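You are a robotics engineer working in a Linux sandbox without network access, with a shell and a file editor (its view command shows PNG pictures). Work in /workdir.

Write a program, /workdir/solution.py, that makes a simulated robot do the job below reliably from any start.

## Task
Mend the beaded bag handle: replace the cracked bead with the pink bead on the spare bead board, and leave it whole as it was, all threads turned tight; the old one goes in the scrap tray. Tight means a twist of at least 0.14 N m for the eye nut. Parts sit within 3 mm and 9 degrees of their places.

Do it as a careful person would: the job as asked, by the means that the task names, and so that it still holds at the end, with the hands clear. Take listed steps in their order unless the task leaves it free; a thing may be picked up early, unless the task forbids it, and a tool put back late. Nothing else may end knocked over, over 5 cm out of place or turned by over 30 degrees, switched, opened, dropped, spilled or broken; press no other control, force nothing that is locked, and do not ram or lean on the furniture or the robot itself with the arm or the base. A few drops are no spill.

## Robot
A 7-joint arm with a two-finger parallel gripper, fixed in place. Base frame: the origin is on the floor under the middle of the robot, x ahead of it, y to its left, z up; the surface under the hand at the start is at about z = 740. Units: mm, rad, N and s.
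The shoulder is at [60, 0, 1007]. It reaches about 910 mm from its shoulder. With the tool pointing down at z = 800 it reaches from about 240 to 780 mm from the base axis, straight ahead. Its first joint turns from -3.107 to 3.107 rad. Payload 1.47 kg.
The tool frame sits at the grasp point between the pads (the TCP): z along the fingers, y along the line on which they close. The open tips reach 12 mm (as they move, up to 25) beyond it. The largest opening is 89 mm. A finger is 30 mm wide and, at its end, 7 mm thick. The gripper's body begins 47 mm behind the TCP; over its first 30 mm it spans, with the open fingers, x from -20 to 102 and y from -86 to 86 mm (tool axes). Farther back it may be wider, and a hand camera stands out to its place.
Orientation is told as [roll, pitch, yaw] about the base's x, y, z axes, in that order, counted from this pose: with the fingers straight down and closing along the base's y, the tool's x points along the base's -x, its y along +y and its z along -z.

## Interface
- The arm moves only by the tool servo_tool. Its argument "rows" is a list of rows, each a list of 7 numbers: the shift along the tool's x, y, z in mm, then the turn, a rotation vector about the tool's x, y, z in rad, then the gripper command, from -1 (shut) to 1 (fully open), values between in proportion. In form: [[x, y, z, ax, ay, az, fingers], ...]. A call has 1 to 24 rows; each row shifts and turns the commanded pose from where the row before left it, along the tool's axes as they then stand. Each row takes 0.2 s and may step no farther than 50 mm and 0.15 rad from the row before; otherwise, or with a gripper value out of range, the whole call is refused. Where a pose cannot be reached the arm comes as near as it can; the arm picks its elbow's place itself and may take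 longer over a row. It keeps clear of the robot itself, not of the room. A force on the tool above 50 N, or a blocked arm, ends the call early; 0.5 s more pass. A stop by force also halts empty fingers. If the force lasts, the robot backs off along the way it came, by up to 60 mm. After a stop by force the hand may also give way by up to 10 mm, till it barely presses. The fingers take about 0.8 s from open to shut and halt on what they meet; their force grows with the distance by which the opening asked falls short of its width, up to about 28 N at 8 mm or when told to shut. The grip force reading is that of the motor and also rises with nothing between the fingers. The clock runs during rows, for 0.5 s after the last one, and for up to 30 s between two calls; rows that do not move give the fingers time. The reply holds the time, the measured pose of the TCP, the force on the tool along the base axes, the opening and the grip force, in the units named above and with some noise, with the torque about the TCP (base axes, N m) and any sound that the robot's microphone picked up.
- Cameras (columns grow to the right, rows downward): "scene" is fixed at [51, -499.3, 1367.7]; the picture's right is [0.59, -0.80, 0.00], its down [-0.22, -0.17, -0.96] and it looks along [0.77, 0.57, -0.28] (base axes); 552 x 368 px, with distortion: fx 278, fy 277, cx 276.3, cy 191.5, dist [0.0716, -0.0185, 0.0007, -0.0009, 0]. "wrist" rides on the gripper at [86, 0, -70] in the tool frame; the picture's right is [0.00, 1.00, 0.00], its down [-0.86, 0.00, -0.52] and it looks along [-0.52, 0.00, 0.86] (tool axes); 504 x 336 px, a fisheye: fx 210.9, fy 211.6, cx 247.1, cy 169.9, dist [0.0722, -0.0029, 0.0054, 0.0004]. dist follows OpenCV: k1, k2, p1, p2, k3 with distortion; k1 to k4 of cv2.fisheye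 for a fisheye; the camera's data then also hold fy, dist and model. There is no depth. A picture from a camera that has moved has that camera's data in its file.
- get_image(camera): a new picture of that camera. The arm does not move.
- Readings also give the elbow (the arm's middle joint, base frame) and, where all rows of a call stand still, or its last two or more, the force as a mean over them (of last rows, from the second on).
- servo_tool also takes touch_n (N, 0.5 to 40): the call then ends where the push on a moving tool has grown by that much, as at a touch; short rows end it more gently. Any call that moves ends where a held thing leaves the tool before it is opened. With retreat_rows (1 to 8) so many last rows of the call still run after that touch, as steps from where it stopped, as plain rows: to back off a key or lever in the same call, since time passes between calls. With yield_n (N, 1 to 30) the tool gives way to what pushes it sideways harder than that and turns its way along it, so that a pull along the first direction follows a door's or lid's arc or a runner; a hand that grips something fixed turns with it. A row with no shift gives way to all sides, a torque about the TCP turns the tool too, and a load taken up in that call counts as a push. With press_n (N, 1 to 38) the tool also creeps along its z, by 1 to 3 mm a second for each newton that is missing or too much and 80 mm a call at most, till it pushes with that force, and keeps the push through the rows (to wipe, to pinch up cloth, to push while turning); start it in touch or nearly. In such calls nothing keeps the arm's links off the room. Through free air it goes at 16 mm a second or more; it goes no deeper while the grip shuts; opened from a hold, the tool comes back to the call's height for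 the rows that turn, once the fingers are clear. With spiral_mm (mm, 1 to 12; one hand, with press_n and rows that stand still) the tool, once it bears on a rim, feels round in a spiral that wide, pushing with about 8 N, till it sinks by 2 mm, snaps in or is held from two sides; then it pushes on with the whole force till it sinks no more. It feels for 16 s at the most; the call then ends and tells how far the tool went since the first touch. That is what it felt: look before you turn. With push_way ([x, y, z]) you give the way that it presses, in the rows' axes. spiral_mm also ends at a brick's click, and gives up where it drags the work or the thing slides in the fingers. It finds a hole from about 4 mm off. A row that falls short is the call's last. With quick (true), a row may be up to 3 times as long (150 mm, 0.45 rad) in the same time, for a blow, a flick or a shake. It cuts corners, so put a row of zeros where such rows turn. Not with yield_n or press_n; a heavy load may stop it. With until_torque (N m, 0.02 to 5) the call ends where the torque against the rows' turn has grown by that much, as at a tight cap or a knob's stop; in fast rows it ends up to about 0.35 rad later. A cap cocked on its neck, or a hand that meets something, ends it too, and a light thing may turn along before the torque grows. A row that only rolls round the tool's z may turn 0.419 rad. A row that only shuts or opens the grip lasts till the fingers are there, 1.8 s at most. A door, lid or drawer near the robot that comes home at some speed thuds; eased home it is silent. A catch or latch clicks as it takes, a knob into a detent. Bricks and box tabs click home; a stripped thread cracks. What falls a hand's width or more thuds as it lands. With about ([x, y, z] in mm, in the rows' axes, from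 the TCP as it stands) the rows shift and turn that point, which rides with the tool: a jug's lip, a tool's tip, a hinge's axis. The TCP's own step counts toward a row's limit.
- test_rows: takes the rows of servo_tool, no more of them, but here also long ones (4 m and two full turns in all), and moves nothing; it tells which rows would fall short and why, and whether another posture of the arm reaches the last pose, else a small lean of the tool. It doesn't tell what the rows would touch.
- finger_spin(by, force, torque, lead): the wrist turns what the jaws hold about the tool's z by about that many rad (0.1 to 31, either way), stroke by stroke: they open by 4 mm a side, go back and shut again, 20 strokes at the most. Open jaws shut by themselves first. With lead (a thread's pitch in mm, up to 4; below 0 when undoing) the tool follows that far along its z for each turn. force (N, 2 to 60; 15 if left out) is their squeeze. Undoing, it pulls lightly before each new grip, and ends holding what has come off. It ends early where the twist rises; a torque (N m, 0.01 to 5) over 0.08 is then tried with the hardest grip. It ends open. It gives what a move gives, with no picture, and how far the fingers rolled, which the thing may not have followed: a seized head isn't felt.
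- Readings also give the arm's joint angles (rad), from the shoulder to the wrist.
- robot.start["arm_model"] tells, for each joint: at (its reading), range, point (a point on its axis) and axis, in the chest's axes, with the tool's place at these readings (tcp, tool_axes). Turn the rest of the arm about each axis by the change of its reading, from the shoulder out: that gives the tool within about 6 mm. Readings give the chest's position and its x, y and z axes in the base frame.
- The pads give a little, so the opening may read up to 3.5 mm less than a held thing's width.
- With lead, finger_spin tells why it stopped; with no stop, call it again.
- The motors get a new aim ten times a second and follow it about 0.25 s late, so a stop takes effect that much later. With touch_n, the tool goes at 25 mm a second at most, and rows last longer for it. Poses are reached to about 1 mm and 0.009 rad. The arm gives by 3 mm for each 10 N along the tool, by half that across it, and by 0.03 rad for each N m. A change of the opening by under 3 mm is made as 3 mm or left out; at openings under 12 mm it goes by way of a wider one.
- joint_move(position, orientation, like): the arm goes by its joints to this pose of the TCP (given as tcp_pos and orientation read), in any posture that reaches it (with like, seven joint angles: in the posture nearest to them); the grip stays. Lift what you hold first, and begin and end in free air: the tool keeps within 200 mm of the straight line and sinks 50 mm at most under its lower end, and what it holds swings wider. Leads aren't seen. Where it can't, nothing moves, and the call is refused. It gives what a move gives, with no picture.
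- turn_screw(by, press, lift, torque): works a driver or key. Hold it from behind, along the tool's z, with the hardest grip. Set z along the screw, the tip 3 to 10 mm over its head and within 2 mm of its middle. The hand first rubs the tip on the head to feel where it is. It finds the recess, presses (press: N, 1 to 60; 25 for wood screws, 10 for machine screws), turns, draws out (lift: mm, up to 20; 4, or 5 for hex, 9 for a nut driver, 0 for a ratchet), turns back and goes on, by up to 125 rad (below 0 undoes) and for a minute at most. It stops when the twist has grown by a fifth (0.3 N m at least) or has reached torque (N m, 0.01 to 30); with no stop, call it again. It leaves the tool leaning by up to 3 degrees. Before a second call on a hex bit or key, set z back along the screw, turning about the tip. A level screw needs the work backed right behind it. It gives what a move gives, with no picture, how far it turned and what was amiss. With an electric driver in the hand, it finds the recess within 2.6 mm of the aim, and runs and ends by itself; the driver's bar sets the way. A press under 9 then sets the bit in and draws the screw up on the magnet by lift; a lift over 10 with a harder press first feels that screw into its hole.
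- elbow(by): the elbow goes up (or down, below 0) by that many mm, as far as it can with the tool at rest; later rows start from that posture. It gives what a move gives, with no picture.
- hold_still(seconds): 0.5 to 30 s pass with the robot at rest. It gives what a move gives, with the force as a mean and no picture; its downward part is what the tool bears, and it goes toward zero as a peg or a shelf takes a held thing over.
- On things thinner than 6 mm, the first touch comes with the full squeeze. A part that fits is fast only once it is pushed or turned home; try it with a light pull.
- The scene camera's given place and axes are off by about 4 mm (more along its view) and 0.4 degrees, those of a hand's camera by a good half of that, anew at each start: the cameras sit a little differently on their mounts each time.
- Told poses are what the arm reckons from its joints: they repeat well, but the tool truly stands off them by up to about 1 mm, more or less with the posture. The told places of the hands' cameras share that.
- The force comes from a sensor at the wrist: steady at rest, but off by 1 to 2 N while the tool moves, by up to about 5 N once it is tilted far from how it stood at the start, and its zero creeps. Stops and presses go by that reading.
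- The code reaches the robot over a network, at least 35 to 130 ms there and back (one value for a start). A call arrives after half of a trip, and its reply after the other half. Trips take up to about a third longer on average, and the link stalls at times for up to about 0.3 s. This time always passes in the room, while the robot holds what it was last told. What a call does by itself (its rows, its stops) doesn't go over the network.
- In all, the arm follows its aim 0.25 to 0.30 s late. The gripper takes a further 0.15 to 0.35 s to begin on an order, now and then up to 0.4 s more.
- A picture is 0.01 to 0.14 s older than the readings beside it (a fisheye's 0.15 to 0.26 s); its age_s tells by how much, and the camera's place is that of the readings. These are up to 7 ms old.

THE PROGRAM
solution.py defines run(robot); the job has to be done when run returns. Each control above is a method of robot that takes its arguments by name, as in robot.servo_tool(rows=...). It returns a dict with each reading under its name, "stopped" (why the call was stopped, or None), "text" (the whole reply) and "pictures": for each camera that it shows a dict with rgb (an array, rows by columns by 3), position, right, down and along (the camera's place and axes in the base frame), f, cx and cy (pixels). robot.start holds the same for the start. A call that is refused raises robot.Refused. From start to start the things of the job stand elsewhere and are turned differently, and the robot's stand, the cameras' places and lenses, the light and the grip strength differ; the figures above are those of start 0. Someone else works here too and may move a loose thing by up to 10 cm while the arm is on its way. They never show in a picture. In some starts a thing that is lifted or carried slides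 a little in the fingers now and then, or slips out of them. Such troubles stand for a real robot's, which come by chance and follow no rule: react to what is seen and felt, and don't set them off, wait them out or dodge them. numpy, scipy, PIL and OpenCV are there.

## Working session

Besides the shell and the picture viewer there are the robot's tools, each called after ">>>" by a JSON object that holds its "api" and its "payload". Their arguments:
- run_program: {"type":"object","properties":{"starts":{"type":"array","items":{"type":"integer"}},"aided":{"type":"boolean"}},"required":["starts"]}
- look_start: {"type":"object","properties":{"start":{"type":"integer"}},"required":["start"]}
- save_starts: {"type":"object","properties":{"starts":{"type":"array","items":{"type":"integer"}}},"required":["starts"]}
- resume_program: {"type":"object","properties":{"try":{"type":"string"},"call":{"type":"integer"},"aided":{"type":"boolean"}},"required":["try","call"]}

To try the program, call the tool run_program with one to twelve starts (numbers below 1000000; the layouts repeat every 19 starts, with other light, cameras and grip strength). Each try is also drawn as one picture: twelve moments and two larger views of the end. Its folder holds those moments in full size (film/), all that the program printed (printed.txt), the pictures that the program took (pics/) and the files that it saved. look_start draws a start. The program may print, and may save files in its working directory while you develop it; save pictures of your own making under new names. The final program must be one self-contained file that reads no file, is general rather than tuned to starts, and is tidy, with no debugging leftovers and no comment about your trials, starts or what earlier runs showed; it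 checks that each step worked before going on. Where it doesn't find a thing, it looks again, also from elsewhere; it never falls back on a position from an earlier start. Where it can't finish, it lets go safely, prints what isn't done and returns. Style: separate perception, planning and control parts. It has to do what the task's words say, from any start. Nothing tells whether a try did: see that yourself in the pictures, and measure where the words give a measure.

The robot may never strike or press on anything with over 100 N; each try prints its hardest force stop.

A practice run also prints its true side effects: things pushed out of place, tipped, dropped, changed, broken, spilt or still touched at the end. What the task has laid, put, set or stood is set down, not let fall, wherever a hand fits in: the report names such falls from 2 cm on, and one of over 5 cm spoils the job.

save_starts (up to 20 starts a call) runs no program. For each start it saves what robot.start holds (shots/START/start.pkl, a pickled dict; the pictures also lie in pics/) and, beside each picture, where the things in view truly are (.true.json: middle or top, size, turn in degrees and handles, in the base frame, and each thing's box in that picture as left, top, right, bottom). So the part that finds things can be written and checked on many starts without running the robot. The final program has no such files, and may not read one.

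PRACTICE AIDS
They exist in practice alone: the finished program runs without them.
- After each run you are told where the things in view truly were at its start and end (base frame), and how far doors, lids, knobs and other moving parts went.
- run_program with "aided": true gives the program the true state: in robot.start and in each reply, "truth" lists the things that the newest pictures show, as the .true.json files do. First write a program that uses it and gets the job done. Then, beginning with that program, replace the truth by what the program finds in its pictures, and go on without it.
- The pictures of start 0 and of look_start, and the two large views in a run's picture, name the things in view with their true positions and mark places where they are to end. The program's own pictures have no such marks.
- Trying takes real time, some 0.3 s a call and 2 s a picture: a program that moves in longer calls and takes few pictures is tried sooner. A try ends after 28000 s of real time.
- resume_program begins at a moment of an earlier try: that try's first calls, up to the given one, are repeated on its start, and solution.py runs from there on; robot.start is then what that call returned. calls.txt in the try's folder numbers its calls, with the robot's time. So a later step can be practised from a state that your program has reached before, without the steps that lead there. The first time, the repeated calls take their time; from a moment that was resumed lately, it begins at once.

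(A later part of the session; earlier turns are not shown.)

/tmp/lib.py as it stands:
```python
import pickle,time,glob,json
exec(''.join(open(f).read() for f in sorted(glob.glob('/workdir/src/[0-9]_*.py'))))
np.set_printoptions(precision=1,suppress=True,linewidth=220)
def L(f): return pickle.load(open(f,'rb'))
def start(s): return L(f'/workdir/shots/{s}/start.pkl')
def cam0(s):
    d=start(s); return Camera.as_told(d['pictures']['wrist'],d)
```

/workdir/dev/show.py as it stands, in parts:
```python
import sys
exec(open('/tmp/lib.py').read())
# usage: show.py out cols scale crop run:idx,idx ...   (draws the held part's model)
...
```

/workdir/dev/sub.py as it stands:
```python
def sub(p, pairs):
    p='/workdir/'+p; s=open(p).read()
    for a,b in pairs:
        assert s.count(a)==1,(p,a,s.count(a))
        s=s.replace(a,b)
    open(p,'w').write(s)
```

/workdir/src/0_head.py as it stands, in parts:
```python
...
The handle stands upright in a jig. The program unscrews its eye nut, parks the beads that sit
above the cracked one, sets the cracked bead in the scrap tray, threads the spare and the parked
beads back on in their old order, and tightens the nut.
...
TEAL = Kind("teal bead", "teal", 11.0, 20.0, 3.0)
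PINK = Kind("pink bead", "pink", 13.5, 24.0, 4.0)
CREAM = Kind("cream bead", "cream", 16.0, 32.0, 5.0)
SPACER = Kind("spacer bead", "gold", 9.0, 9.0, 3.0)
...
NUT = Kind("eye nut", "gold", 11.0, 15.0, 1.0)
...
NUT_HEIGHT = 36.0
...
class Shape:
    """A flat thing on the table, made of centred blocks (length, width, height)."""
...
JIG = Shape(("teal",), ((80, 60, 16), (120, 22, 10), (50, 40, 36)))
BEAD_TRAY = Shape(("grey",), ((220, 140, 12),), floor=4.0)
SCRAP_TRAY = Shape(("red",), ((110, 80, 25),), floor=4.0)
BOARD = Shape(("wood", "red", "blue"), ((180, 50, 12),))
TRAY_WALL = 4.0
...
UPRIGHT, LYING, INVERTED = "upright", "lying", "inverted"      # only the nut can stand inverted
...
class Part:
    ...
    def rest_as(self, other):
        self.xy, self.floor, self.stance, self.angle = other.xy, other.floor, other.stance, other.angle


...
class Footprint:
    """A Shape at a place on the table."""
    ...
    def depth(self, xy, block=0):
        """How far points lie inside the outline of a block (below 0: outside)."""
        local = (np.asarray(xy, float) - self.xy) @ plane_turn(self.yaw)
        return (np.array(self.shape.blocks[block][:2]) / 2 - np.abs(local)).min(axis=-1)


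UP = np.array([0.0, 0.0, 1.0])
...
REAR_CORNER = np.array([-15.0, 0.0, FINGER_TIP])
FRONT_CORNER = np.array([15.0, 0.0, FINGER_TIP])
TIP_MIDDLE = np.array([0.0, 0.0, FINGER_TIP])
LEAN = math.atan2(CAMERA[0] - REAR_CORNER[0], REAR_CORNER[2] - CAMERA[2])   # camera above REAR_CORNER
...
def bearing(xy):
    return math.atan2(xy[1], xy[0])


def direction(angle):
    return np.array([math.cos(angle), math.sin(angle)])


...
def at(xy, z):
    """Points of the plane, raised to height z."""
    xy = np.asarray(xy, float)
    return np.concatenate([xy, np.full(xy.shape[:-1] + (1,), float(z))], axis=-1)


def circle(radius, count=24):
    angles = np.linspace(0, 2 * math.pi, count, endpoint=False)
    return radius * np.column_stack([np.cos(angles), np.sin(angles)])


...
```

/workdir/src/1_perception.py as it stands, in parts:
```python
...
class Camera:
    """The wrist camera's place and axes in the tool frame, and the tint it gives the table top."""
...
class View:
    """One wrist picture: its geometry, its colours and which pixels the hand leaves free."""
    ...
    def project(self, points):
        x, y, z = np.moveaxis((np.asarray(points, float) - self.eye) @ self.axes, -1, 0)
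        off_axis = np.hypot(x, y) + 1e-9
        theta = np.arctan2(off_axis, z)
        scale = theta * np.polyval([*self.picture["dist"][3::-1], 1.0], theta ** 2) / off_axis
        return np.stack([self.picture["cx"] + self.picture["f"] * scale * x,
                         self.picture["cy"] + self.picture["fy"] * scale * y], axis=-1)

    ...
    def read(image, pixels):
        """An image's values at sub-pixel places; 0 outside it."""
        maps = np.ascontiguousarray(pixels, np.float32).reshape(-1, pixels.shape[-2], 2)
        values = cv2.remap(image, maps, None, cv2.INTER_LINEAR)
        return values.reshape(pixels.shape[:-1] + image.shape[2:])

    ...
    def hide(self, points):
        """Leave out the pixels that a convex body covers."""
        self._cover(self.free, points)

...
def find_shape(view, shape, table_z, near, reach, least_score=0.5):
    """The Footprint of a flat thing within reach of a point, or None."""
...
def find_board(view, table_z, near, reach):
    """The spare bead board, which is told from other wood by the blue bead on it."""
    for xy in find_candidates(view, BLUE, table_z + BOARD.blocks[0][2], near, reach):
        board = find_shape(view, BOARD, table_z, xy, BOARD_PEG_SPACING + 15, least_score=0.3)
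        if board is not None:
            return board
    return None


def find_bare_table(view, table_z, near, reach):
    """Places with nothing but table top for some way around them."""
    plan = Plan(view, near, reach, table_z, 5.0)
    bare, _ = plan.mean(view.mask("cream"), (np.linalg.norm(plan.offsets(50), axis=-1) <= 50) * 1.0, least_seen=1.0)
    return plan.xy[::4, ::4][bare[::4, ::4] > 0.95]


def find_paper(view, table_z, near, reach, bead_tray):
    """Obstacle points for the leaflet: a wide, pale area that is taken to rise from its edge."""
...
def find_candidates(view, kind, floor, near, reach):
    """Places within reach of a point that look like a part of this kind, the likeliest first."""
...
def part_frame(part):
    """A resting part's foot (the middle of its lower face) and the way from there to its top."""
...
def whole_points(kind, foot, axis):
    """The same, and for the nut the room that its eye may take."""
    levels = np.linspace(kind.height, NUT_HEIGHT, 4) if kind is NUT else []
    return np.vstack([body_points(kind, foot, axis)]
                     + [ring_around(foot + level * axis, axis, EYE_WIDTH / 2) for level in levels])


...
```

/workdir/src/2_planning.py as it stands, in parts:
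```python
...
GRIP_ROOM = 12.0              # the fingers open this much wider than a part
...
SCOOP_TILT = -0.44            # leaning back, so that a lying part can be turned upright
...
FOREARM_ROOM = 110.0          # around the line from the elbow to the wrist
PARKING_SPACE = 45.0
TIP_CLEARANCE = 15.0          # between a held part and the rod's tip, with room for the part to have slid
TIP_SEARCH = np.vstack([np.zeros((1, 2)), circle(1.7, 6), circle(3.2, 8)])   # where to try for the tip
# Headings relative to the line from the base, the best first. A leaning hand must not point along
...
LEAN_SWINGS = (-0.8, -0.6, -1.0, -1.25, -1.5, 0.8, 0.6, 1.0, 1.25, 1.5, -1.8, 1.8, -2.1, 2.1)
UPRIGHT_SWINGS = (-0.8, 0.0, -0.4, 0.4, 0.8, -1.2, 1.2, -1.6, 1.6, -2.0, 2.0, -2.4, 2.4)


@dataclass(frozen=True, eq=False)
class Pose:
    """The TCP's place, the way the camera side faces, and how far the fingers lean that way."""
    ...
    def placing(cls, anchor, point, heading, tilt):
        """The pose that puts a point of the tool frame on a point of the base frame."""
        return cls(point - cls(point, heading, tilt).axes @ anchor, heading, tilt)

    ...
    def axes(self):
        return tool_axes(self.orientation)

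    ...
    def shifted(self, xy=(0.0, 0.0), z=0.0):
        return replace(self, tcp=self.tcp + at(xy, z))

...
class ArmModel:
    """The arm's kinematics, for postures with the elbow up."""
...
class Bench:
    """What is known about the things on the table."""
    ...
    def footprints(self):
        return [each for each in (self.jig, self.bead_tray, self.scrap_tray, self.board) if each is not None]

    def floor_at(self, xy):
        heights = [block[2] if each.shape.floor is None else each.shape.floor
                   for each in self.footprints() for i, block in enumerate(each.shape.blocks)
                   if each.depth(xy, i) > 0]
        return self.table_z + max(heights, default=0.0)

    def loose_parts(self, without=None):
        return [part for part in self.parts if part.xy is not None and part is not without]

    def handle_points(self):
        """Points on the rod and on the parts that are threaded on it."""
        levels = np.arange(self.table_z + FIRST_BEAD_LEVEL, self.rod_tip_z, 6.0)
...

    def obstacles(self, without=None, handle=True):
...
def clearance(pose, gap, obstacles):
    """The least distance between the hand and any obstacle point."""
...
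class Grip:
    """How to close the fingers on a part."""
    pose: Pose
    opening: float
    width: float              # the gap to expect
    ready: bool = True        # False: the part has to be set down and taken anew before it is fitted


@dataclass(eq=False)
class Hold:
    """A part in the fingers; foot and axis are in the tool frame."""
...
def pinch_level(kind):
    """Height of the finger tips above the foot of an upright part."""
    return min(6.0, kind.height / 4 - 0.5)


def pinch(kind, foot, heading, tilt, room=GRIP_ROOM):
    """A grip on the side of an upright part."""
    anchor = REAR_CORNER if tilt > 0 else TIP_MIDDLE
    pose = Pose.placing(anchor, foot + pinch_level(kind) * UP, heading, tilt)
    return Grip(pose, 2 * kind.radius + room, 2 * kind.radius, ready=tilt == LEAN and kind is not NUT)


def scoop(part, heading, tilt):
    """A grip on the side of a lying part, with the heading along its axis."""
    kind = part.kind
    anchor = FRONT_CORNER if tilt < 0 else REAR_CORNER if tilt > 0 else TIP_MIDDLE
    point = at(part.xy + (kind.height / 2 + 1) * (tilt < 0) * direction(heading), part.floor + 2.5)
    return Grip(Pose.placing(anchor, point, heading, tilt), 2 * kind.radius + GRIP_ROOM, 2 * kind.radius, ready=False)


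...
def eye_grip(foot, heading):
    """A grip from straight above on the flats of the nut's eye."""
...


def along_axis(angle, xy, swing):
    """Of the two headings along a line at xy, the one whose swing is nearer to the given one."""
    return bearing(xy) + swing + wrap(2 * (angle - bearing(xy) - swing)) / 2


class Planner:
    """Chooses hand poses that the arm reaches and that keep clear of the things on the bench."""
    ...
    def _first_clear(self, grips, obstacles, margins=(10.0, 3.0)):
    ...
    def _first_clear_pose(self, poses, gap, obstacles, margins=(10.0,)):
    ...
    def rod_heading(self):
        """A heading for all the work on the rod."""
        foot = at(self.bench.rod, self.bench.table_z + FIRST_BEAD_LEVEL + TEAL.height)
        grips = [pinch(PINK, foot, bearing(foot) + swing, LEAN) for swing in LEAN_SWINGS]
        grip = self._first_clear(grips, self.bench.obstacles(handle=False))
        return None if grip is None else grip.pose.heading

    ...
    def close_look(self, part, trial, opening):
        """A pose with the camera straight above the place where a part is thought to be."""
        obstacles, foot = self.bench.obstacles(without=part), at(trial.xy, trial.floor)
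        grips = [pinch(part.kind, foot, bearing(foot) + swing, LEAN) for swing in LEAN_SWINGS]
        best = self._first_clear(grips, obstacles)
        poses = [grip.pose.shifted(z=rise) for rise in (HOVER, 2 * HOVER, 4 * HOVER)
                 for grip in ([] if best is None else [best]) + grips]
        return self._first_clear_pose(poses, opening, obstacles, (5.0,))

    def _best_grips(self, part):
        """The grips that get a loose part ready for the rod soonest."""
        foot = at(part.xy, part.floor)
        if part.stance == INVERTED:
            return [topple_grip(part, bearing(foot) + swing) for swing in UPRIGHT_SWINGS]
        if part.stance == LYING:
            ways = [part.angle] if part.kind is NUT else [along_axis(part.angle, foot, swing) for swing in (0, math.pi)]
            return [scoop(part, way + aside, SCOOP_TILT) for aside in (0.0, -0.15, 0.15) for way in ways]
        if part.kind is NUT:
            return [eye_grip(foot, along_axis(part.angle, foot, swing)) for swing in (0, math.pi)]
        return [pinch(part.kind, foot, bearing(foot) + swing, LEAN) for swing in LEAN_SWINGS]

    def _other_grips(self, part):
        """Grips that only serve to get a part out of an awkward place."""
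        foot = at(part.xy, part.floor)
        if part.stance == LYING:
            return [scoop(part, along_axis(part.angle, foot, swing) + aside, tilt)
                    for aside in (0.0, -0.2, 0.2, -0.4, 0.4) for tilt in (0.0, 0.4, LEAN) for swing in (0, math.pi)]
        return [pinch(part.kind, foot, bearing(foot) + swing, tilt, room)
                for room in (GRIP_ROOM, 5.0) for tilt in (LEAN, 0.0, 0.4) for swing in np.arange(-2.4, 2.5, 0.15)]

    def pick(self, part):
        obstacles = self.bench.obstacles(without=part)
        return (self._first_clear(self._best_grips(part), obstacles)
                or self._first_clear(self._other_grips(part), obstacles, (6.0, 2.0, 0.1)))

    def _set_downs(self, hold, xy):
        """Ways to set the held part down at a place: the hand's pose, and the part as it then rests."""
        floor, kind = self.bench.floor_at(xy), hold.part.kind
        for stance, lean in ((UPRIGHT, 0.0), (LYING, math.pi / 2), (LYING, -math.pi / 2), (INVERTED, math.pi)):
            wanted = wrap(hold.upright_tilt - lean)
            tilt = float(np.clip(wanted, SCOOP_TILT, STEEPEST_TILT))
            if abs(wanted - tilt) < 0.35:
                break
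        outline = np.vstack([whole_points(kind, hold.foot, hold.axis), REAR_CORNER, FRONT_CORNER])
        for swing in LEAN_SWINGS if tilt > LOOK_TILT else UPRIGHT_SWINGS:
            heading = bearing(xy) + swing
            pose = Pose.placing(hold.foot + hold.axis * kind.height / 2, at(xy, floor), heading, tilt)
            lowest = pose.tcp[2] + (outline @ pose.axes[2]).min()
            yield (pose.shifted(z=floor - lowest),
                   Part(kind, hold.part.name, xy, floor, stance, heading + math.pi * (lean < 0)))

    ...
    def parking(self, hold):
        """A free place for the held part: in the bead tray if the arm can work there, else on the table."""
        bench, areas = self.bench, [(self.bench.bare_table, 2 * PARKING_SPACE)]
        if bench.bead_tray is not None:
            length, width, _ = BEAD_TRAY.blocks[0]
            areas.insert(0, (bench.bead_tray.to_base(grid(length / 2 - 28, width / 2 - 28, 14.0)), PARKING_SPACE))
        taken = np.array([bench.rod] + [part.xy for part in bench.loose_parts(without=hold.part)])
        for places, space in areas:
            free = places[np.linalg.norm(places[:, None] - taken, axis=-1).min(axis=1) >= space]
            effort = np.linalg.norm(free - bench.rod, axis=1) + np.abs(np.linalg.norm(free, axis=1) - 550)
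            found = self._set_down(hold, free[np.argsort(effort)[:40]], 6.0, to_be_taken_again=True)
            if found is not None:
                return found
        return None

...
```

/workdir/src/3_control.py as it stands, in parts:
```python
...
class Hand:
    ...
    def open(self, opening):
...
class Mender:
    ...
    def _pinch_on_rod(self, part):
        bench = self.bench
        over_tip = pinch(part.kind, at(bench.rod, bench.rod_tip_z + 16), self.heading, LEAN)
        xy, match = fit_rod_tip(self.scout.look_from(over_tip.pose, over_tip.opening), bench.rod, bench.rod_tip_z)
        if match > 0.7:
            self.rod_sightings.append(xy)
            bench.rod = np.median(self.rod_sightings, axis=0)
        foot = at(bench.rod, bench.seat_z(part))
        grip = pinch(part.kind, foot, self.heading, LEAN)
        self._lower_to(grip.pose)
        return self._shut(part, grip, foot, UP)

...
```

```bash
cd /workdir; rm -rf dev/v2; mkdir dev/v2; cp src/*.py dev/v2/; cat > /tmp/ed1.py <<'E'
exec(open('/workdir/dev/sub.py').read())
sub('src/2_planning.py',[
('''    ready: bool = True        # False: the part has to be set down and taken anew before it is fitted
''','''    ready: bool = True        # False: the part has to be set down and taken anew before it is fitted
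    endwise: bool = False     # the pads lie on the end faces of a lying bead
'''),
('''def pinch(kind, foot, heading, tilt, room=GRIP_ROOM):
    """A grip on the side of an upright part."""
    anchor = REAR_CORNER if tilt > 0 else TIP_MIDDLE
    pose = Pose.placing(anchor, foot + pinch_level(kind) * UP, heading, tilt)
    return Grip(pose, 2 * kind.radius + room, 2 * kind.radius, ready=tilt == LEAN and kind is not NUT)


def scoop(part, heading, tilt):
    """A grip on the side of a lying part, with the heading along its axis."""
    kind = part.kind
    anchor = FRONT_CORNER if tilt < 0 else REAR_CORNER if tilt > 0 else TIP_MIDDLE
    point = at(part.xy + (kind.height / 2 + 1) * (tilt < 0) * direction(heading), part.floor + 2.5)
    return Grip(Pose.placing(anchor, point, heading, tilt), 2 * kind.radius + GRIP_ROOM, 2 * kind.radius, ready=False)
''','''def pinch(kind, foot, heading):
    """The leaning grip on the side of an upright bead."""
    pose = Pose.placing(REAR_CORNER, foot + pinch_level(kind) * UP, heading, LEAN)
    return Grip(pose, 2 * kind.radius + GRIP_ROOM, 2 * kind.radius)


def scoop(part, heading):
    """A grip on the side of a lying part, with the heading along its axis, from which it can be stood up."""
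    kind = part.kind
    point = at(part.xy + (kind.height / 2 + 1) * direction(heading), part.floor + 2.5)
    return Grip(Pose.placing(FRONT_CORNER, point, heading, SCOOP_TILT), 2 * kind.radius + GRIP_ROOM, 2 * kind.radius,
                ready=False)
'''),
('''def along_axis(angle, xy, swing):''','''def rough_grips(part):
    """Grips of all sorts, which only serve to get a part out of an awkward place."""
    kind = part.kind
    if part.stance == LYING:
        ways = [(part.angle + quarter * math.pi / 2 + skew, quarter % 2 == 1, abs(skew))
                for skew in (0.0, -0.2, 0.2, -0.4, 0.4) for quarter in ((0, 2) if kind is NUT else (0, 2, 1, 3))]
        levels = (2.5, kind.radius - 3.0)
    else:
        ways = [(bearing(part.xy) + swing, False, 0.0) for swing in sorted(np.arange(-2.4, 2.5, 0.15), key=abs)]
        levels = (pinch_level(kind), max(pinch_level(kind), kind.height - kind.bevel - 6.0))
        if part.stance == INVERTED:
            levels = (NUT_HEIGHT - NUT.height,)
    for room, (heading, endwise, skew), level, (anchor, tilt, ahead) in itertools.product(
            (GRIP_ROOM, 5.0), ways, levels, FINGER_SETTINGS):
        width, length = (kind.height, 2 * kind.radius) if endwise else (2 * kind.radius, kind.height)
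        pose = Pose.placing(anchor, at(part.xy + ahead * direction(heading), part.floor + level), heading, tilt)
        yield Grip(pose, width + skew * length + room, width, ready=False, endwise=endwise)


def along_axis(angle, xy, swing):'''),
('''UPRIGHT_SWINGS = (-0.8, 0.0, -0.4, 0.4, 0.8, -1.2, 1.2, -1.6, 1.6, -2.0, 2.0, -2.4, 2.4)
''','''UPRIGHT_SWINGS = (-0.8, 0.0, -0.4, 0.4, 0.8, -1.2, 1.2, -1.6, 1.6, -2.0, 2.0, -2.4, 2.4)
# Ways to set the fingers beside a part: their lowest point, their tilt, and how far that point lies past its middle.
FINGER_SETTINGS = ((TIP_MIDDLE, 0.0, 0.0), (REAR_CORNER, 0.4, -4.0), (REAR_CORNER, LEAN, 0.0),
                   (REAR_CORNER, 0.0, -6.0), (FRONT_CORNER, 0.0, 6.0), (FRONT_CORNER, SCOOP_TILT, 4.0))
'''),
('''        grips = [pinch(PINK, foot, bearing(foot) + swing, LEAN) for swing in LEAN_SWINGS]''','''        grips = [pinch(PINK, foot, bearing(foot) + swing) for swing in LEAN_SWINGS]'''),
('''        grips = [pinch(part.kind, foot, bearing(foot) + swing, LEAN) for swing in LEAN_SWINGS]
        best''','''        grips = [pinch(part.kind, foot, bearing(foot) + swing) for swing in LEAN_SWINGS]
        best'''),
('''            return [scoop(part, way + aside, SCOOP_TILT) for aside''','''            return [scoop(part, way + aside) for aside'''),
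('''        return [pinch(part.kind, foot, bearing(foot) + swing, LEAN) for swing in LEAN_SWINGS]

    def _other_grips(self, part):
        """Grips that only serve to get a part out of an awkward place."""
        foot = at(part.xy, part.floor)
        if part.stance == LYING:
            return [scoop(part, along_axis(part.angle, foot, swing) + aside, tilt)
                    for aside in (0.0, -0.2, 0.2, -0.4, 0.4) for tilt in (0.0, 0.4, LEAN) for swing in (0, math.pi)]
        return [pinch(part.kind, foot, bearing(foot) + swing, tilt, room)
                for room in (GRIP_ROOM, 5.0) for tilt in (LEAN, 0.0, 0.4) for swing in np.arange(-2.4, 2.5, 0.15)]
''','''        return [pinch(part.kind, foot, bearing(foot) + swing) for swing in LEAN_SWINGS]
'''),
('''self._first_clear(self._other_grips(part), obstacles, (6.0, 2.0, 0.1)))''','''self._first_clear(list(rough_grips(part)), obstacles, (8.0, 4.0, 1.5)))'''),
])
sub('src/3_control.py',[
('''at(bench.rod, bench.rod_tip_z + 16), self.heading, LEAN)''','''at(bench.rod, bench.rod_tip_z + 16), self.heading)'''),
('''        grip = pinch(part.kind, foot, self.heading, LEAN)''','''        grip = pinch(part.kind, foot, self.heading)'''),
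])
E
python3 /tmp/ed1.py
ls runs | grep -E "^0(1[4-9]|2)" | awk -F_start '{print $2%19, $0}' | sort -n | awk '{a[$1]=$2} END{for(k in a) print k, a[k]}' | sort -n; python3 - <<'E'
import json,glob
f=glob.glob('/workdir/shots/3/**/*.true.json',recursive=True); print(f)
for x in f: print([t['name'] for t in json.load(open(x))] if isinstance(json.load(open(x)),list) else json.load(open(x)).keys())
E
```

```text
0 024_start247
1 020_start229
2 015_start97
3 020_start231
4 015_start99
5 024_start252
6 019_start215
7 015_start102
8 016_start198
9 020_start237
10 020_start238
11 016_start201
12 024_start259
13 015_start108
14 024_start261
15 016_start205
16 016_start206
17 016_start207
18 016_start208
['/workdir/shots/3/pics/000_wrist.true.json', '/workdir/shots/3/pics/000_scene.true.json']
dict_keys(['time_s', 'things'])
dict_keys(['time_s', 'things'])
```

```bash
cd /workdir; cat > dev/cover.py <<'E'
import sys,collections
exec(open('/tmp/lib.py').read())
RUNS={}
for r in sorted(glob.glob('/workdir/runs/0[12]*_start*')):
    if glob.glob(r+'/snap_003.pkl') and int(r.split('/')[-1][:3])>=14 and int(r.split('/')[-1][:3]) not in (17,18,21,22): RUNS[int(r.split('start')[1])%19]=r
def bench_of(lay):
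    b=Bench(); T={}
    for i in range(6):
        d=L(f'{RUNS[lay]}/snap_{i:03d}.pkl')
        for t in d['truth']:
            if 'centre' in t: T[t['name']+('_t' if t['centre'][2]<760 and t['name']=='pink bead' else '')]=t
    b.rod=np.array(T['cream bead']['centre'][:2])
    fp=lambda sh,n: Footprint(sh,np.array(T[n]['centre'][:2]),math.radians(T[n]['yaw']))
    b.bead_tray,b.scrap_tray,b.board=fp(BEAD_TRAY,'bead tray'),fp(SCRAP_TRAY,'scrap tray'),fp(BOARD,'spare bead board')
    d=L(f'{RUNS[lay]}/snap_001.pkl'); v=View(Camera(*d['camera']),d['pic'],d)
    b.jig=find_shape(v,JIG,740,b.rod,30,0.3); v.hide(b.handle_points())
    b.paper=find_paper(v,740,b.rod,450,b.bead_tray); b.bare_table=find_bare_table(v,740,b.rod,280)
    b.spare.xy=np.array(T['pink bead_t']['centre'][:2]); b.spare.floor=740
    p=Planner(start(lay),b)
    for part in list(reversed(b.on_rod[2:])):
        foot=at(b.rod,800); g=eye_grip(foot,0.) if part.kind is NUT else pinch(part.kind,foot,0.)
        h=Hold(part,g,g.pose.axes.T@(foot-g.pose.tcp),g.pose.axes.T@UP,g.width); b.on_rod.remove(part)
        pose,rest=p.parking(h); part.rest_as(rest)
    return b,p,T
def collides(b,part,T):
    pts=whole_points(part.kind,*part_frame(part))[:,:2]
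    hull=cv2.convexHull(pts.astype(np.float32))
    for o in b.loose_parts(without=part):
        if np.linalg.norm(o.xy-part.xy)<60 and cv2.intersectConvexConvex(hull,cv2.convexHull(whole_points(o.kind,*part_frame(o))[:,:2].astype(np.float32)))[0]>0: return True
    for f in b.footprints():
        for i in range(len(f.shape.blocks)):
            dd=f.depth(pts,i)
            if f.shape.floor is not None and f.depth(part.xy)>0:
                if dd.min()<TRAY_WALL-1: return True
            elif dd.max()>0: return True
    lf=T['leaflet']; f=Footprint(Shape((),((420,193,1),)),np.array(lf['centre'][:2]),math.radians(lf['yaw']))
    return f.depth(pts).max()>0 or part.xy[0]<260
def drops(b,T,rng,n):
    out=[]
    while len(out)<n:
        part=b.parts[rng.choice([2,3,3,4,5,5,6,6,7,7])]; keep=replace(part)
        u=rng.random(); xy=b.rod+(b.bead_tray.xy-b.rod)*u*1.2+rng.normal(0,30,2)
        part.stance=UPRIGHT if part.kind is SPACER or rng.random()<0.2 else LYING; part.angle=rng.uniform(0,2*np.pi)
        part.xy=xy; part.floor=b.floor_at(xy)
        if not collides(b,part,T):
            way=direction(part.angle+np.pi/2); dist=rng.exponential(40 if part.stance==UPRIGHT else 90); hit=False
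            for _ in range(int(dist)):
                part.xy=part.xy+way
                if collides(b,part,T): part.xy=part.xy-way*rng.choice([1,1,3,8]); hit=True; break
            if not collides(b,part,T): yield part,hit; out.append(1)
        part.rest_as(keep)
if __name__=='__main__':
    C=collections.Counter()
    for lay in map(int,sys.argv[1:]):
        b,p,T=bench_of(lay); rng=np.random.default_rng(lay); t0=time.time(); c=collections.Counter()
        for part,hit in drops(b,T,rng,25):
            g=p.pick(part); best=p._first_clear(p._best_grips(part),b.obstacles(without=part))
            k='best' if best else 'none' if g is None else 'rough%d'%min(8,int(clearance(g.pose,g.opening,b.obstacles(without=part))//4*4))
            c[k]+=1
            if g is None: print('  none',part.name,part.stance,part.xy,'r',int(np.linalg.norm(part.xy)),'tray',int(b.bead_tray.depth(part.xy)),'rod',int(np.linalg.norm(part.xy-b.rod)),'near',int(min(np.linalg.norm(o.xy-part.xy) for o in b.loose_parts(without=part))),'paper',int(np.linalg.norm(b.paper[:,:2]-part.xy,axis=1).min()))
        print(lay,'tray r',int(np.linalg.norm(b.bead_tray.xy)),dict(c),'%.0fs'%(time.time()-t0),flush=True); C+=c
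    print(C)
E
(timeout 560 python3 dev/cover.py 0 1 2 3 4 5 6 7 8 > /tmp/c1.txt 2>&1 &) ; timeout 560 python3 dev/cover.py 9 10 11 12 13 14 15 16 17 18 > /tmp/c2.txt 2>&1; sleep 10; cat /tmp/c1.txt /tmp/c2.txt
```

```text
Traceback (most recent call last):
  File "/workdir/dev/cover.py", line 60, in <module>
    if g is None: print('  none',part.name,part.stance,part.xy,'r',int(np.linalg.norm(part.xy)),'tray',int(b.bead_tray.depth(part.xy)),'rod',int(np.linalg.norm(part.xy-b.rod)),'near',int(min(np.linalg.norm(o.xy-part.xy) for o in b.loose_parts(without=part))),'paper',int(np.linalg.norm(b.paper[:,:2]-part.xy,axis=1).min()))
                                                                                                                                                                                                                                                                               ~~~~~~~~~~~~~~~~~~~~~~~~~~~~~~~~~~~~~~~~~~~~~~~~^^
ValueError: zero-size array to reduction operation minimum which has no identity
```

```bash
cd /workdir; pkill -f cover.py; sed -i 's/axis=1).min()))$/axis=1).min(initial=999)))/; s/dict(c),/len(b.paper),dict(c),/' dev/cover.py; (timeout 560 python3 dev/cover.py 0 1 2 3 4 5 6 7 8 > /tmp/c1.txt 2>&1 &) ; timeout 560 python3 dev/cover.py 9 10 11 12 13 14 15 16 17 18 > /tmp/c2.txt 2>&1; sleep 10; cat /tmp/c1.txt /tmp/c2.txt
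```

```text
  none eye nut lying [703. 365.] r 792 tray -15 rod 126 near 56 paper 222
  none spacer bead upright [692.8 398.4] r 799 tray 18 rod 154 near 25 paper 214
  none spacer bead upright [740.8 470.5] r 877 tray 19 rod 238 near 37 paper 148
  none cream bead lying [708.7 268.9] r 757 tray -111 rod 61 near 53 paper 283
  none cream bead lying [685.9 307.8] r 751 tray -72 rod 68 near 98 paper 270
  none pink bead lying [693.1 504.6] r 857 tray 66 rod 258 near 30 paper 194
  none spacer bead upright [671.3 408.1] r 785 tray 28 rod 159 near 26 paper 230
  none teal bead lying [743.8 576.2] r 940 tray 16 rod 339 near 105 paper 154
  none pink bead lying [709.4 443.2] r 836 tray 50 rod 202 near 33 paper 184
  none eye nut lying [668.2 360.8] r 759 tray -19 rod 112 near 64 paper 253
  none spacer bead upright [626.5 299.1] r 694 tray -80 rod 54 near 117 paper 322
  none spacer bead upright [738.4 587.7] r 943 tray 12 rod 349 near 116 paper 164
  none teal bead lying [680.9 436. ] r 808 tray 56 rod 188 near 27 paper 213
  none teal bead lying [684.  512.3] r 854 tray 64 rod 264 near 40 paper 203
0 tray r 846 20 {'none': 14, 'best': 1, 'rough8': 5, 'rough0': 5} 38s
  none spacer bead upright [700.1 317.3] r 768 tray -12 rod 154 near 57 paper 146
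  none eye nut lying [621.8 311. ] r 695 tray -19 rod 113 near 85 paper 223
  none spacer bead upright [582.1 395.5] r 703 tray 12 rod 196 near 23 paper 250
  none spacer bead upright [639.1 350.6] r 728 tray 20 rod 155 near 41 paper 199
1 tray r 776 107 {'rough8': 7, 'none': 4, 'rough0': 2, 'best': 11, 'rough4': 1} 12s
  none spacer bead upright [702.8 314.5] r 770 tray -15 rod 126 near 57 paper 169
  none eye nut lying [710.4 454.7] r 843 tray 49 rod 261 near 29 paper 180
  none eye nut lying [723.8 507.8] r 884 tray 36 rod 316 near 80 paper 199
2 tray r 818 33 {'rough0': 3, 'best': 9, 'none': 3, 'rough8': 8, 'rough4': 2} 17s
  none teal bead lying [640.3 401. ] r 755 tray 21 rod 156 near 24 paper 999
  none pink bead lying [647.3 272.2] r 702 tray -107 rod 52 near 153 paper 999
  none eye nut lying [707.6 356.8] r 792 tray -23 rod 151 near 84 paper 999
  none spacer bead upright [697.8 465. ] r 838 tray 12 rod 236 near 45 paper 999
  none spacer bead upright [648.7 503. ] r 820 tray 61 rod 257 near 27 paper 999
  none eye nut lying [677.9 304.8] r 743 tray -75 rod 95 near 119 paper 999
3 tray r 806 0 {'rough8': 7, 'best': 2, 'rough4': 8, 'rough0': 2, 'none': 6} 21s
  none spacer bead upright [620.6 314.8] r 695 tray -65 rod 68 near 96 paper 999
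  none eye nut lying [652.4 239.3] r 694 tray -140 rod 53 near 106 paper 999
  none eye nut lying [653.2 506.4] r 826 tray 56 rod 261 near 29 paper 999
  none spacer bead upright [676.4 456.5] r 816 tray 33 rod 220 near 29 paper 999
  none spacer bead upright [615.  326.1] r 696 tray -53 rod 77 near 97 paper 999
  none eye nut upright [652.9 503.9] r 824 tray 57 rod 259 near 27 paper 999
  none spacer bead upright [629.3 456. ] r 777 tray 59 rod 208 near 32 paper 999
4 tray r 806 0 {'none': 7, 'best': 6, 'rough8': 6, 'rough0': 2, 'rough4': 4} 18s
  none spacer bead upright [541.  391.5] r 667 tray 21 rod 241 near 26 paper 247
  none eye nut lying [532.1 224.9] r 577 tray -55 rod 77 near 26 paper 274
  none teal bead lying [577.3 206. ] r 612 tray -74 rod 62 near 61 paper 238
  none teal bead lying [595.4 181.6] r 622 tray -98 rod 55 near 82 paper 232
  none spacer bead upright [532.7 221.8] r 576 tray -58 rod 73 near 24 paper 274
5 tray r 707 80 {'rough8': 7, 'none': 5, 'best': 6, 'rough4': 5, 'rough0': 2} 16s
  none teal bead lying [683.  346.7] r 765 tray 16 rod 150 near 32 paper 173
  none spacer bead upright [638.1 349. ] r 727 tray 18 rod 149 near 24 paper 217
  none eye nut upright [695.6 394.6] r 799 tray 64 rod 199 near 24 paper 160
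  none teal bead lying [682.1 406.3] r 793 tray 62 rod 208 near 29 paper 173
  none teal bead lying [742.1 522.7] r 907 tray 17 rod 335 near 102 paper 146
6 tray r 818 163 {'best': 4, 'rough4': 3, 'rough8': 6, 'rough0': 7, 'none': 5} 23s
  none spacer bead upright [691.9 397.7] r 798 tray 17 rod 153 near 26 paper 159
  none teal bead lying [734.3 581.5] r 936 tray 18 rod 342 near 99 paper 169
  none eye nut lying [663.5 577.3] r 879 tray 22 rod 327 near 48 paper 220
  none teal bead lying [694.9 252.8] r 739 tray -127 rod 45 near 104 paper 177
  none eye nut lying [724.4 444.3] r 849 tray 35 rod 208 near 30 paper 123
  none spacer bead upright [684.2 444. ] r 815 tray 63 rod 196 near 29 paper 163
  none spacer bead upright [689.3 455.9] r 826 tray 69 rod 209 near 25 paper 158
  none spacer bead upright [747.1 571.5] r 940 tray 12 rod 335 near 104 paper 153
7 tray r 846 95 {'best': 6, 'rough4': 5, 'rough0': 2, 'none': 8, 'rough8': 4} 18s
  none spacer bead upright [596.6 395.9] r 716 tray 15 rod 153 near 33 paper 145
  none eye nut lying [593.  283.2] r 657 tray -96 rod 54 near 114 paper 161
  none eye nut lying [595.  340.4] r 685 tray -39 rod 100 near 84 paper 153
  none spacer bead upright [647.8 408.9] r 766 tray 12 rod 186 near 32 paper 92
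  none pink bead lying [575.8 305.5] r 651 tray -74 rod 61 near 106 paper 173
  none spacer bead upright [587.1 396. ] r 708 tray 16 rod 150 near 40 paper 153
8 tray r 766 395 {'none': 6, 'rough8': 7, 'rough4': 5, 'rough0': 1, 'best': 6} 19s
Counter({'none': 58, 'rough8': 57, 'best': 51, 'rough4': 33, 'rough0': 26})
  none pink bead lying [595.8 323.6] r 677 tray -106 rod 51 near 112 paper 999
  none spacer bead upright [598.4 313.5] r 675 tray -116 rod 50 near 117 paper 999
9 tray r 799 0 {'rough8': 9, 'rough4': 6, 'best': 6, 'rough0': 2, 'none': 2} 14s
  none eye nut lying [764.8 267. ] r 810 tray -12 rod 133 near 55 paper 173
  none cream bead lying [877.8 115.5] r 885 tray -164 rod 181 near 105 paper 163
  none pink bead lying [849.9 180.6] r 868 tray -99 rod 152 near 111 paper 124
  none eye nut lying [717.2 220.6] r 750 tray -59 rod 72 near 102 paper 225
  none teal bead upright [736.  397.6] r 836 tray 66 rod 250 near 27 paper 197
  none spacer bead upright [751.8 265.2] r 797 tray -14 rod 126 near 56 paper 186
  none spacer bead upright [730.1 340. ] r 805 tray 60 rod 192 near 30 paper 207
  none teal bead lying [731.4 394.3] r 830 tray 61 rod 246 near 28 paper 202
  none spacer bead upright [794.1 408.5] r 893 tray 15 rod 275 near 51 paper 138
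  none teal bead lying [793.  402.9] r 889 tray 17 rod 269 near 47 paper 140
  none pink bead lying [727.3 203.3] r 755 tray -76 rod 59 near 114 paper 220
10 tray r 836 311 {'best': 7, 'rough4': 3, 'none': 11, 'rough8': 3, 'rough0': 1} 37s
  none teal bead lying [677.8 584.9] r 895 tray 15 rod 343 near 85 paper 999
11 tray r 806 0 {'best': 10, 'rough4': 6, 'none': 1, 'rough0': 3, 'rough8': 5} 13s
12 tray r 680 800 {'rough4': 7, 'best': 10, 'rough8': 7, 'rough0': 1} 7s
  none spacer bead upright [658.2 635.2] r 914 tray 14 rod 340 near 75 paper 173
  none spacer bead upright [616.3 463.8] r 771 tray 33 rod 164 near 19 paper 224
  none eye nut lying [673.4 595.3] r 898 tray 36 rod 304 near 54 paper 149
  none teal bead lying [638.6 450.5] r 781 tray 20 rod 155 near 26 paper 210
  none spacer bead upright [621.4 355.8] r 716 tray -74 rod 59 near 118 paper 281
  none eye nut lying [779.4 412.8] r 881 tray -69 rod 211 near 138 paper 147
  none spacer bead upright [676.9 476.3] r 827 tray 33 rod 192 near 23 paper 164
  none eye nut lying [634.9 418.1] r 760 tray -11 rod 123 near 56 paper 231
  none spacer bead upright [669.9 442.4] r 802 tray 12 rod 158 near 33 paper 188
13 tray r 837 16 {'rough4': 8, 'best': 3, 'none': 9, 'rough0': 1, 'rough8': 4} 30s
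  none eye nut lying [ 789.8 -316.4] r 850 tray 28 rod 249 near 29 paper 150
  none eye nut lying [ 734.2 -296.8] r 791 tray 58 rod 211 near 30 paper 202
  none eye nut lying [ 714.  -299.4] r 774 tray 46 rod 194 near 28 paper 213
  none eye nut lying [ 833.3 -290.6] r 882 tray 15 rod 299 near 70 paper 144
  none spacer bead upright [ 620.1 -400.3] r 738 tray -74 rod 60 near 118 paper 187
  none spacer bead upright [ 627. -440.] r 765 tray -97 rod 64 near 139 paper 156
  none spacer bead upright [ 823.9 -337.6] r 890 tray -10 rod 272 near 69 paper 113
  none pink bead lying [ 677.2 -507.8] r 846 tray -110 rod 140 near 206 paper 80
14 tray r 814 355 {'none': 8, 'best': 5, 'rough8': 4, 'rough0': 3, 'rough4': 5} 27s
15 tray r 749 84 {'best': 11, 'rough4': 6, 'rough8': 4, 'rough0': 4} 9s
  none spacer bead upright [614.4 447.3] r 759 tray 44 rod 247 near 25 paper 180
  none eye nut lying [574.9 253.1] r 628 tray -76 rod 58 near 149 paper 193
  none eye nut lying [604.6 389.8] r 719 tray 34 rod 189 near 23 paper 178
16 tray r 776 554 {'best': 9, 'rough0': 3, 'rough8': 8, 'rough4': 2, 'none': 3} 12s
  none eye nut lying [567.2 260.5] r 624 tray -19 rod 111 near 89 paper 182
  none eye nut lying [505.4 132.6] r 522 tray -147 rod 47 near 54 paper 270
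17 tray r 707 342 {'best': 11, 'rough8': 7, 'rough0': 2, 'rough4': 3, 'none': 2} 8s
  none spacer bead upright [572.5 522.8] r 775 tray 52 rod 273 near 25 paper 381
  none spacer bead upright [559.2 494.5] r 746 tray 39 rod 244 near 25 paper 362
  none eye nut lying [548.8 436.6] r 701 tray 28 rod 186 near 26 paper 318
  none eye nut lying [640.5 310.5] r 711 tray -69 rod 108 near 113 paper 162
  none eye nut lying [604.3 289. ] r 669 tray -91 rod 66 near 115 paper 170
  none spacer bead upright [589.8 363.7] r 692 tray -16 rod 120 near 60 paper 235
  none spacer bead upright [592.4 290.6] r 659 tray -89 rod 58 near 122 paper 179
  none teal bead lying [593.6 292.1] r 661 tray -87 rod 60 near 123 paper 180
18 tray r 766 44 {'rough0': 1, 'rough4': 5, 'rough8': 5, 'none': 8, 'best': 6} 22s
Counter({'best': 78, 'rough8': 56, 'rough4': 51, 'none': 44, 'rough0': 21})
```

```bash
cd /workdir; for r in runs/01[2-9]_* runs/02[0-2]_*; do if grep -q "slipped out" $r/log.txt $r/printed.txt 2>/dev/null; then echo "== $r"; grep -h -B2 -A9 "slipped out" $r/log.txt 2>/dev/null | grep -E "STOP|recognise|setback|_set_down|===" | cut -c1-220 | head -14; fi; done 2>&1 | head -90; ls runs | wc -l
```

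```text
== runs/015_start99
  _set_down [599.5 477.3] floor 744 swing -0.81 tilt 0.82 lying False
  _carry === spacer bead _park t=267.6
  recognise spacer bead [550.3 333.5] floor 740 lying False -4 | truth spacer bead err [0.3 0.5] z 744.0 yaw -173.0 tilt 0
== runs/016_start198
  recognise eye nut [563.8 338.9] floor 740 lying False 46 | truth eye nut err [ 0.8 -0.1] z 758.0 yaw -134.0 tilt 0
== runs/019_start204
  recognise spacer bead [ 801.  -184.8] floor 744 lying False -62 | truth spacer bead err [1.  1.2] z 748.0 yaw 76.0 tilt 180
== runs/020_start228
  _set_down [759.1  92.8] floor 743 swing 1.26 tilt 0.81 lying False
  recognise cracked bead [ 359.2 -261.4] floor 739 lying False 0 | truth cracked bead err [-0.8 -0.4] z 752.0 yaw -32.0 tilt 0
  _set_down None
  _set_down [552.1 109.8] floor 739 swing -0.81 tilt 0.82 lying False
  recognise spacer bead [550.8 110.3] floor 739 lying False -7 | truth spacer bead err [-0.2 -1.7] z 744.0 yaw -106.0 tilt 0
== runs/020_start237
  _set_down [549.8 459.2] floor 744 swing -0.80 tilt -0.00 lying False
  recognise eye nut [578.  401.1] floor 740 lying True 240 | truth eye nut err [ 7.  10.1] z 751.0 yaw 150.0 tilt 90
  recognise eye nut [577.9 400.8] floor 740 lying True 240 | truth eye nut err [6.9 9.8] z 751.0 yaw 150.0 tilt 90
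  _set_down [632.3 528.5] floor 744 swing -0.81 tilt 0.82 lying False
  _carry === spacer bead _park t=359.6
  _set_down None
  _set_down [469.1 260.7] floor 740 swing -0.82 tilt 0.92 lying False
  recognise eye nut [535.5 217.8] floor 740 lying True 270 | truth eye nut err [ 0.5 10.8] z 751.0 yaw -180.0 tilt 90
  _set_down None
  _set_down [469.1 260.7] floor 740 swing -0.82 tilt 0.92 lying False
  recognise eye nut [545.5 216.8] floor 740 lying False 71 | truth eye nut err [ 0.5 -1.2] z 758.0 yaw 167.0 tilt 180
63
```

```bash
cd /workdir; cat > /tmp/ed2.py <<'E'
exec(open('/workdir/dev/sub.py').read())
sub('src/2_planning.py',[
('''    def _set_downs(self, hold, xy):''','''    def drag(self, part):
        """Two poses between which the shut fingers, pressed on a part's top, draw it to a roomier place."""
        obstacles = self.bench.obstacles(without=part)
        lines = part.xy + np.linspace(0, DRAG, 8)[:, None] * circle(1.0)[:, None]
        room = np.linalg.norm(lines[:, :, None] - obstacles[:, :2], axis=-1).min(axis=2)
        free = room.min(axis=1) > min(room[0, 0], part.kind.radius + 8) - 1
        merit = np.minimum(room[:, -1], 45) - 0.5 * np.maximum(np.linalg.norm(lines[:, -1], axis=1), 650)
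        top = at(part.xy, whole_points(part.kind, *part_frame(part))[:, 2].max())
        starts = [Pose.placing(anchor, top, bearing(top) + swing, tilt)
                  for anchor, tilt, _ in FINGER_SETTINGS[:3] for swing in ALL_SWINGS]
        starts = [pose for pose in starts if self._first_clear_pose([pose], 0.0, obstacles, (1.0,))]
        for end in lines[free, -1][np.argsort(-merit[free])]:
            for start in starts:
                if self._first_clear_pose([start.shifted(end - part.xy)], 0.0, obstacles, (1.0,)):
                    return start, start.shifted(end - part.xy)
        return None

    def _set_downs(self, hold, xy):'''),
('''for swing in sorted(np.arange(-2.4, 2.5, 0.15), key=abs)]''','''for swing in ALL_SWINGS]'''),
('''# Ways to set the fingers''','''ALL_SWINGS = sorted(np.arange(-2.4, 2.5, 0.15), key=abs)
# Ways to set the fingers'''),
('''PARKING_SPACE = 45.0
''','''PARKING_SPACE = 45.0
DRAG = 30.0                   # how far a part is drawn at a time, where it cannot be gripped
'''),
])
E
python3 /tmp/ed2.py
cat > dev/cover2.py <<'E'
import sys
args=sys.argv[1:]; sys.argv=sys.argv[:1]; __name__='x'
exec(open('/workdir/dev/cover.py').read())
C=collections.Counter()
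for lay in map(int,args[1:]):
    ArmModel.LEAST[3]=0.75
    b,p,T=bench_of(lay); rng=np.random.default_rng(lay); t0=time.time(); c=collections.Counter()
    ArmModel.LEAST[3]=float(args[0])
    for part,hit in drops(b,T,rng,25):
        x0=part.xy.copy(); k='none'
        if p.close_look(part,part,2*part.kind.radius+30) is None: k='nolook'
        else:
          for n in range(5):
            if p.pick(part) is not None: k='ok%d'%n; break
            d=p.drag(part)
            if d is None: k='nodrag%d'%n; break
            part.xy=part.xy+(d[1].tcp-d[0].tcp)[:2]
        c[k]+=1
        if k[:2]!='ok': print('  ',k,part.name,part.stance,x0,part.xy,'r',int(np.linalg.norm(part.xy)),'tray',int(b.bead_tray.depth(part.xy)),'rod',int(np.linalg.norm(part.xy-b.rod)),'near',int(min(np.linalg.norm(o.xy-part.xy) for o in b.loose_parts(without=part))))
    print(lay,dict(c),'%.0fs'%(time.time()-t0),flush=True); C+=c
print(C)
E
(timeout 560 python3 dev/cover2.py 0.45 0 1 2 3 4 5 6 7 8 > /tmp/c1.txt 2>&1 &) ; timeout 560 python3 dev/cover2.py 0.45 9 10 11 12 13 14 15 16 17 18 > /tmp/c2.txt 2>&1; sleep 15; cat /tmp/c1.txt /tmp/c2.txt
```

```text
   nodrag1 spacer bead upright [692.8 398.4] [662.8 398.4] r 773 tray 18 rod 148 near 27
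   nolook pink bead lying [712.4 558.2] [712.4 558.2] r 905 tray 41 rod 314 near 69
   nolook cream bead lying [700.5 570.9] [700.5 570.9] r 903 tray 29 rod 324 near 65
   nodrag0 spacer bead upright [671.3 408.1] [671.3 408.1] r 785 tray 28 rod 159 near 26
   nolook teal bead lying [743.8 576.2] [743.8 576.2] r 940 tray 16 rod 339 near 105
   nolook spacer bead upright [738.4 587.7] [738.4 587.7] r 943 tray 12 rod 349 near 116
0 {'ok1': 8, 'nodrag1': 1, 'ok0': 9, 'ok2': 2, 'nolook': 4, 'nodrag0': 1} 57s
1 {'ok0': 21, 'ok1': 4} 17s
2 {'ok0': 22, 'ok1': 3} 19s
3 {'ok0': 19, 'ok1': 4, 'ok2': 1, 'ok3': 1} 42s
   nolook pink bead lying [684.6 582.8] [684.6 582.8] r 899 tray 17 rod 343 near 87
4 {'ok1': 5, 'ok0': 17, 'ok2': 2, 'nolook': 1} 30s
5 {'ok0': 20, 'ok1': 5} 17s
   nodrag0 spacer bead upright [638.1 349. ] [638.1 349. ] r 727 tray 18 rod 149 near 24
   nolook teal bead lying [742.1 522.7] [742.1 522.7] r 907 tray 17 rod 335 near 102
6 {'ok0': 20, 'ok1': 3, 'nodrag0': 1, 'nolook': 1} 21s
   nolook teal bead lying [734.3 581.5] [734.3 581.5] r 936 tray 18 rod 342 near 99
   nolook spacer bead upright [737.9 518.7] [737.9 518.7] r 901 tray 22 rod 282 near 54
   nodrag2 eye nut lying [724.4 444.3] [731.6 441.3] r 854 tray 28 rod 208 near 33
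   nodrag0 spacer bead upright [689.3 455.9] [689.3 455.9] r 826 tray 69 rod 209 near 25
   nolook spacer bead upright [747.1 571.5] [747.1 571.5] r 940 tray 12 rod 335 near 104
7 {'ok0': 16, 'ok2': 2, 'nolook': 3, 'ok1': 2, 'nodrag2': 1, 'nodrag0': 1} 31s
9 {'ok0': 23, 'ok1': 2} 16s
   nodrag0 pink bead lying [849.9 180.6] [849.9 180.6] r 868 tray -99 rod 152 near 111
10 {'ok0': 16, 'ok1': 8, 'nodrag0': 1} 44s
11 {'ok0': 25} 8s
12 {'ok0': 25} 8s
   nolook eye nut upright [685.6 593.7] [685.6 593.7] r 906 tray 24 rod 305 near 65
   nolook spacer bead upright [658.2 635.2] [658.2 635.2] r 914 tray 14 rod 340 near 75
   nolook eye nut lying [673.4 595.3] [673.4 595.3] r 898 tray 36 rod 304 near 54
   nodrag0 eye nut lying [779.4 412.8] [779.4 412.8] r 881 tray -69 rod 211 near 138
   nodrag2 spacer bead upright [669.9 442.4] [611.  450.1] r 758 tray 20 rod 150 near 25
13 {'nolook': 3, 'ok0': 16, 'ok2': 1, 'ok1': 3, 'nodrag0': 1, 'nodrag2': 1} 36s
   nodrag0 eye nut lying [ 714.  -299.4] [ 714.  -299.4] r 774 tray 46 rod 194 near 28
   nodrag0 pink bead lying [ 677.2 -507.8] [ 677.2 -507.8] r 846 tray -110 rod 140 near 206
14 {'ok2': 2, 'ok1': 4, 'nodrag0': 2, 'ok0': 17} 46s
15 {'ok0': 25} 8s
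16 {'ok0': 22, 'ok1': 3} 14s
17 {'ok0': 23, 'ok1': 2} 9s
   nodrag0 spacer bead upright [559.2 494.5] [559.2 494.5] r 746 tray 39 rod 244 near 25
   none eye nut lying [640.5 310.5] [617.8 225.6] r 657 tray -154 rod 72 near 54
18 {'ok0': 18, 'ok1': 5, 'nodrag0': 1, 'none': 1} 40s
Counter({'ok0': 210, 'ok1': 27, 'nodrag0': 5, 'nolook': 3, 'ok2': 3, 'nodrag2': 1, 'none': 1})
```

```bash
cd /workdir; cat > /tmp/scan.py <<'E'
exec(open('/tmp/lib.py').read())
idx=[]
for r in sorted(glob.glob('runs/0[12]*_start*')):
    if int(r[5:8])<14: continue
    for f in sorted(glob.glob(r+'/snap_*.pkl')):
        d=L(f); idx.append(dict(f=f,tag=d['tag'],tcp=d['tcp_pos'],truth=[{k:t[k] for k in('name','centre','yaw','tilt')} for t in d['truth'] if 'centre' in t and 'tilt' in t]))
pickle.dump(idx,open('/tmp/idx.pkl','wb')); print(len(idx))
for e in idx:
    if e['tag'].startswith('overview'):
        for t in e['truth']:
            if t['name']=='cream bead' and t['centre'][2]<757.5: print(e['f'][5:],np.array(e['tcp']),t['centre'],t['tilt'])
E
python3 /tmp/scan.py
```

```text
1951
024_start247/snap_021.pkl [ 579.   258.4 1049.6] [682.0, 345.0, 756.0] 0
024_start247/snap_025.pkl [ 392.8  185.5 1049.8] [682.0, 345.0, 756.0] 0
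024_start247/snap_029.pkl [ 630.4   65.  1051.8] [682.0, 345.0, 756.0] 0
024_start247/snap_033.pkl [ 468.7  427.1 1049.2] [682.0, 345.0, 756.0] 0
024_start261/snap_022.pkl [ 534.4 -359.7 1049.9] [614.0, -663.0, 755.0] 90
024_start261/snap_026.pkl [ 373.1 -241.4 1049.2] [614.0, -663.0, 755.0] 90
024_start261/snap_030.pkl [ 398.1 -507.  1050.4] [614.0, -663.0, 755.0] 90
024_start261/snap_034.pkl [ 618.5 -177.3 1049.5] [614.0, -663.0, 755.0] 90
024_start261/snap_038.pkl [ 580.7 -394.5 1050. ] [614.0, -663.0, 755.0] 90
024_start261/snap_041.pkl [ 223.6 -384.6 1049.6] [614.0, -663.0, 755.0] 90
024_start261/snap_045.pkl [ 442.1  -45.6 1051.6] [614.0, -663.0, 755.0] 90
024_start261/snap_049.pkl [ 231.7 -663.3 1050.5] [614.0, -663.0, 755.0] 90
024_start261/snap_050.pkl [ 699.9   32.2 1051.5] [614.0, -663.0, 755.0] 90
024_start261/snap_055.pkl [ 534.4 -359.3 1049.4] [614.0, -663.0, 755.0] 90
024_start261/snap_068.pkl [ 534.4 -360.5 1050.9] [614.0, -663.0, 755.0] 90
024_start261/snap_092.pkl [ 534.5 -359.4 1050.9] [614.0, -663.0, 755.0] 90
024_start261/snap_100.pkl [ 533.9 -359.6 1050.8] [614.0, -663.0, 755.0] 90
024_start261/snap_107.pkl [ 535.2 -359.5 1049.3] [614.0, -663.0, 755.0] 90
024_start261/snap_114.pkl [ 374.  -240.8 1050.5] [614.0, -663.0, 755.0] 90
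024_start261/snap_136.pkl [ 534.9 -360.3 1050.6] [614.0, -663.0, 755.0] 90
024_start261/snap_143.pkl [ 535. -360. 1050.] [614.0, -663.0, 755.0] 90
024_start261/snap_150.pkl [ 642.9 -254.4 1049.7] [614.0, -663.0, 755.0] 90
024_start261/snap_182.pkl [ 535.  -359.9 1050.1] [614.0, -663.0, 755.0] 90
024_start261/snap_189.pkl [ 534.7 -359.7 1050.1] [614.0, -663.0, 755.0] 90
```

```bash
cd /workdir; cat > /tmp/cr.py <<'E'
exec(open('/tmp/lib.py').read())
ims=[]
for f in ['024_start247/snap_021','024_start247/snap_033','024_start261/snap_022','024_start261/snap_038','024_start261/snap_030','024_start261/snap_049']:
    d=L(f'runs/{f}.pkl'); v=View(Camera(*d['camera']),d['pic'],d); im=d['pic']['rgb'].copy()
    t=[t for t in d['truth'] if t['name']=='cream bead'][0]
    cv2.circle(im,tuple(int(x) for x in v.project(t['centre'])),16,(0,255,0),1)
    for i,xy in enumerate(find_candidates(v,CREAM,740,v.eye[:2],300)):
        q=tuple(int(x) for x in v.project(at(xy,756))); cv2.circle(im,q,10,(255,0,0),1); cv2.putText(im,str(i),(q[0]+8,q[1]),0,0.4,(255,0,0))
    ims.append(im)
cv2.imwrite('/tmp/a.png',np.vstack([np.hstack(ims[:3]),np.hstack(ims[3:])])[...,::-1])
E
python3 /tmp/cr.py
```

```text
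(no output)
```

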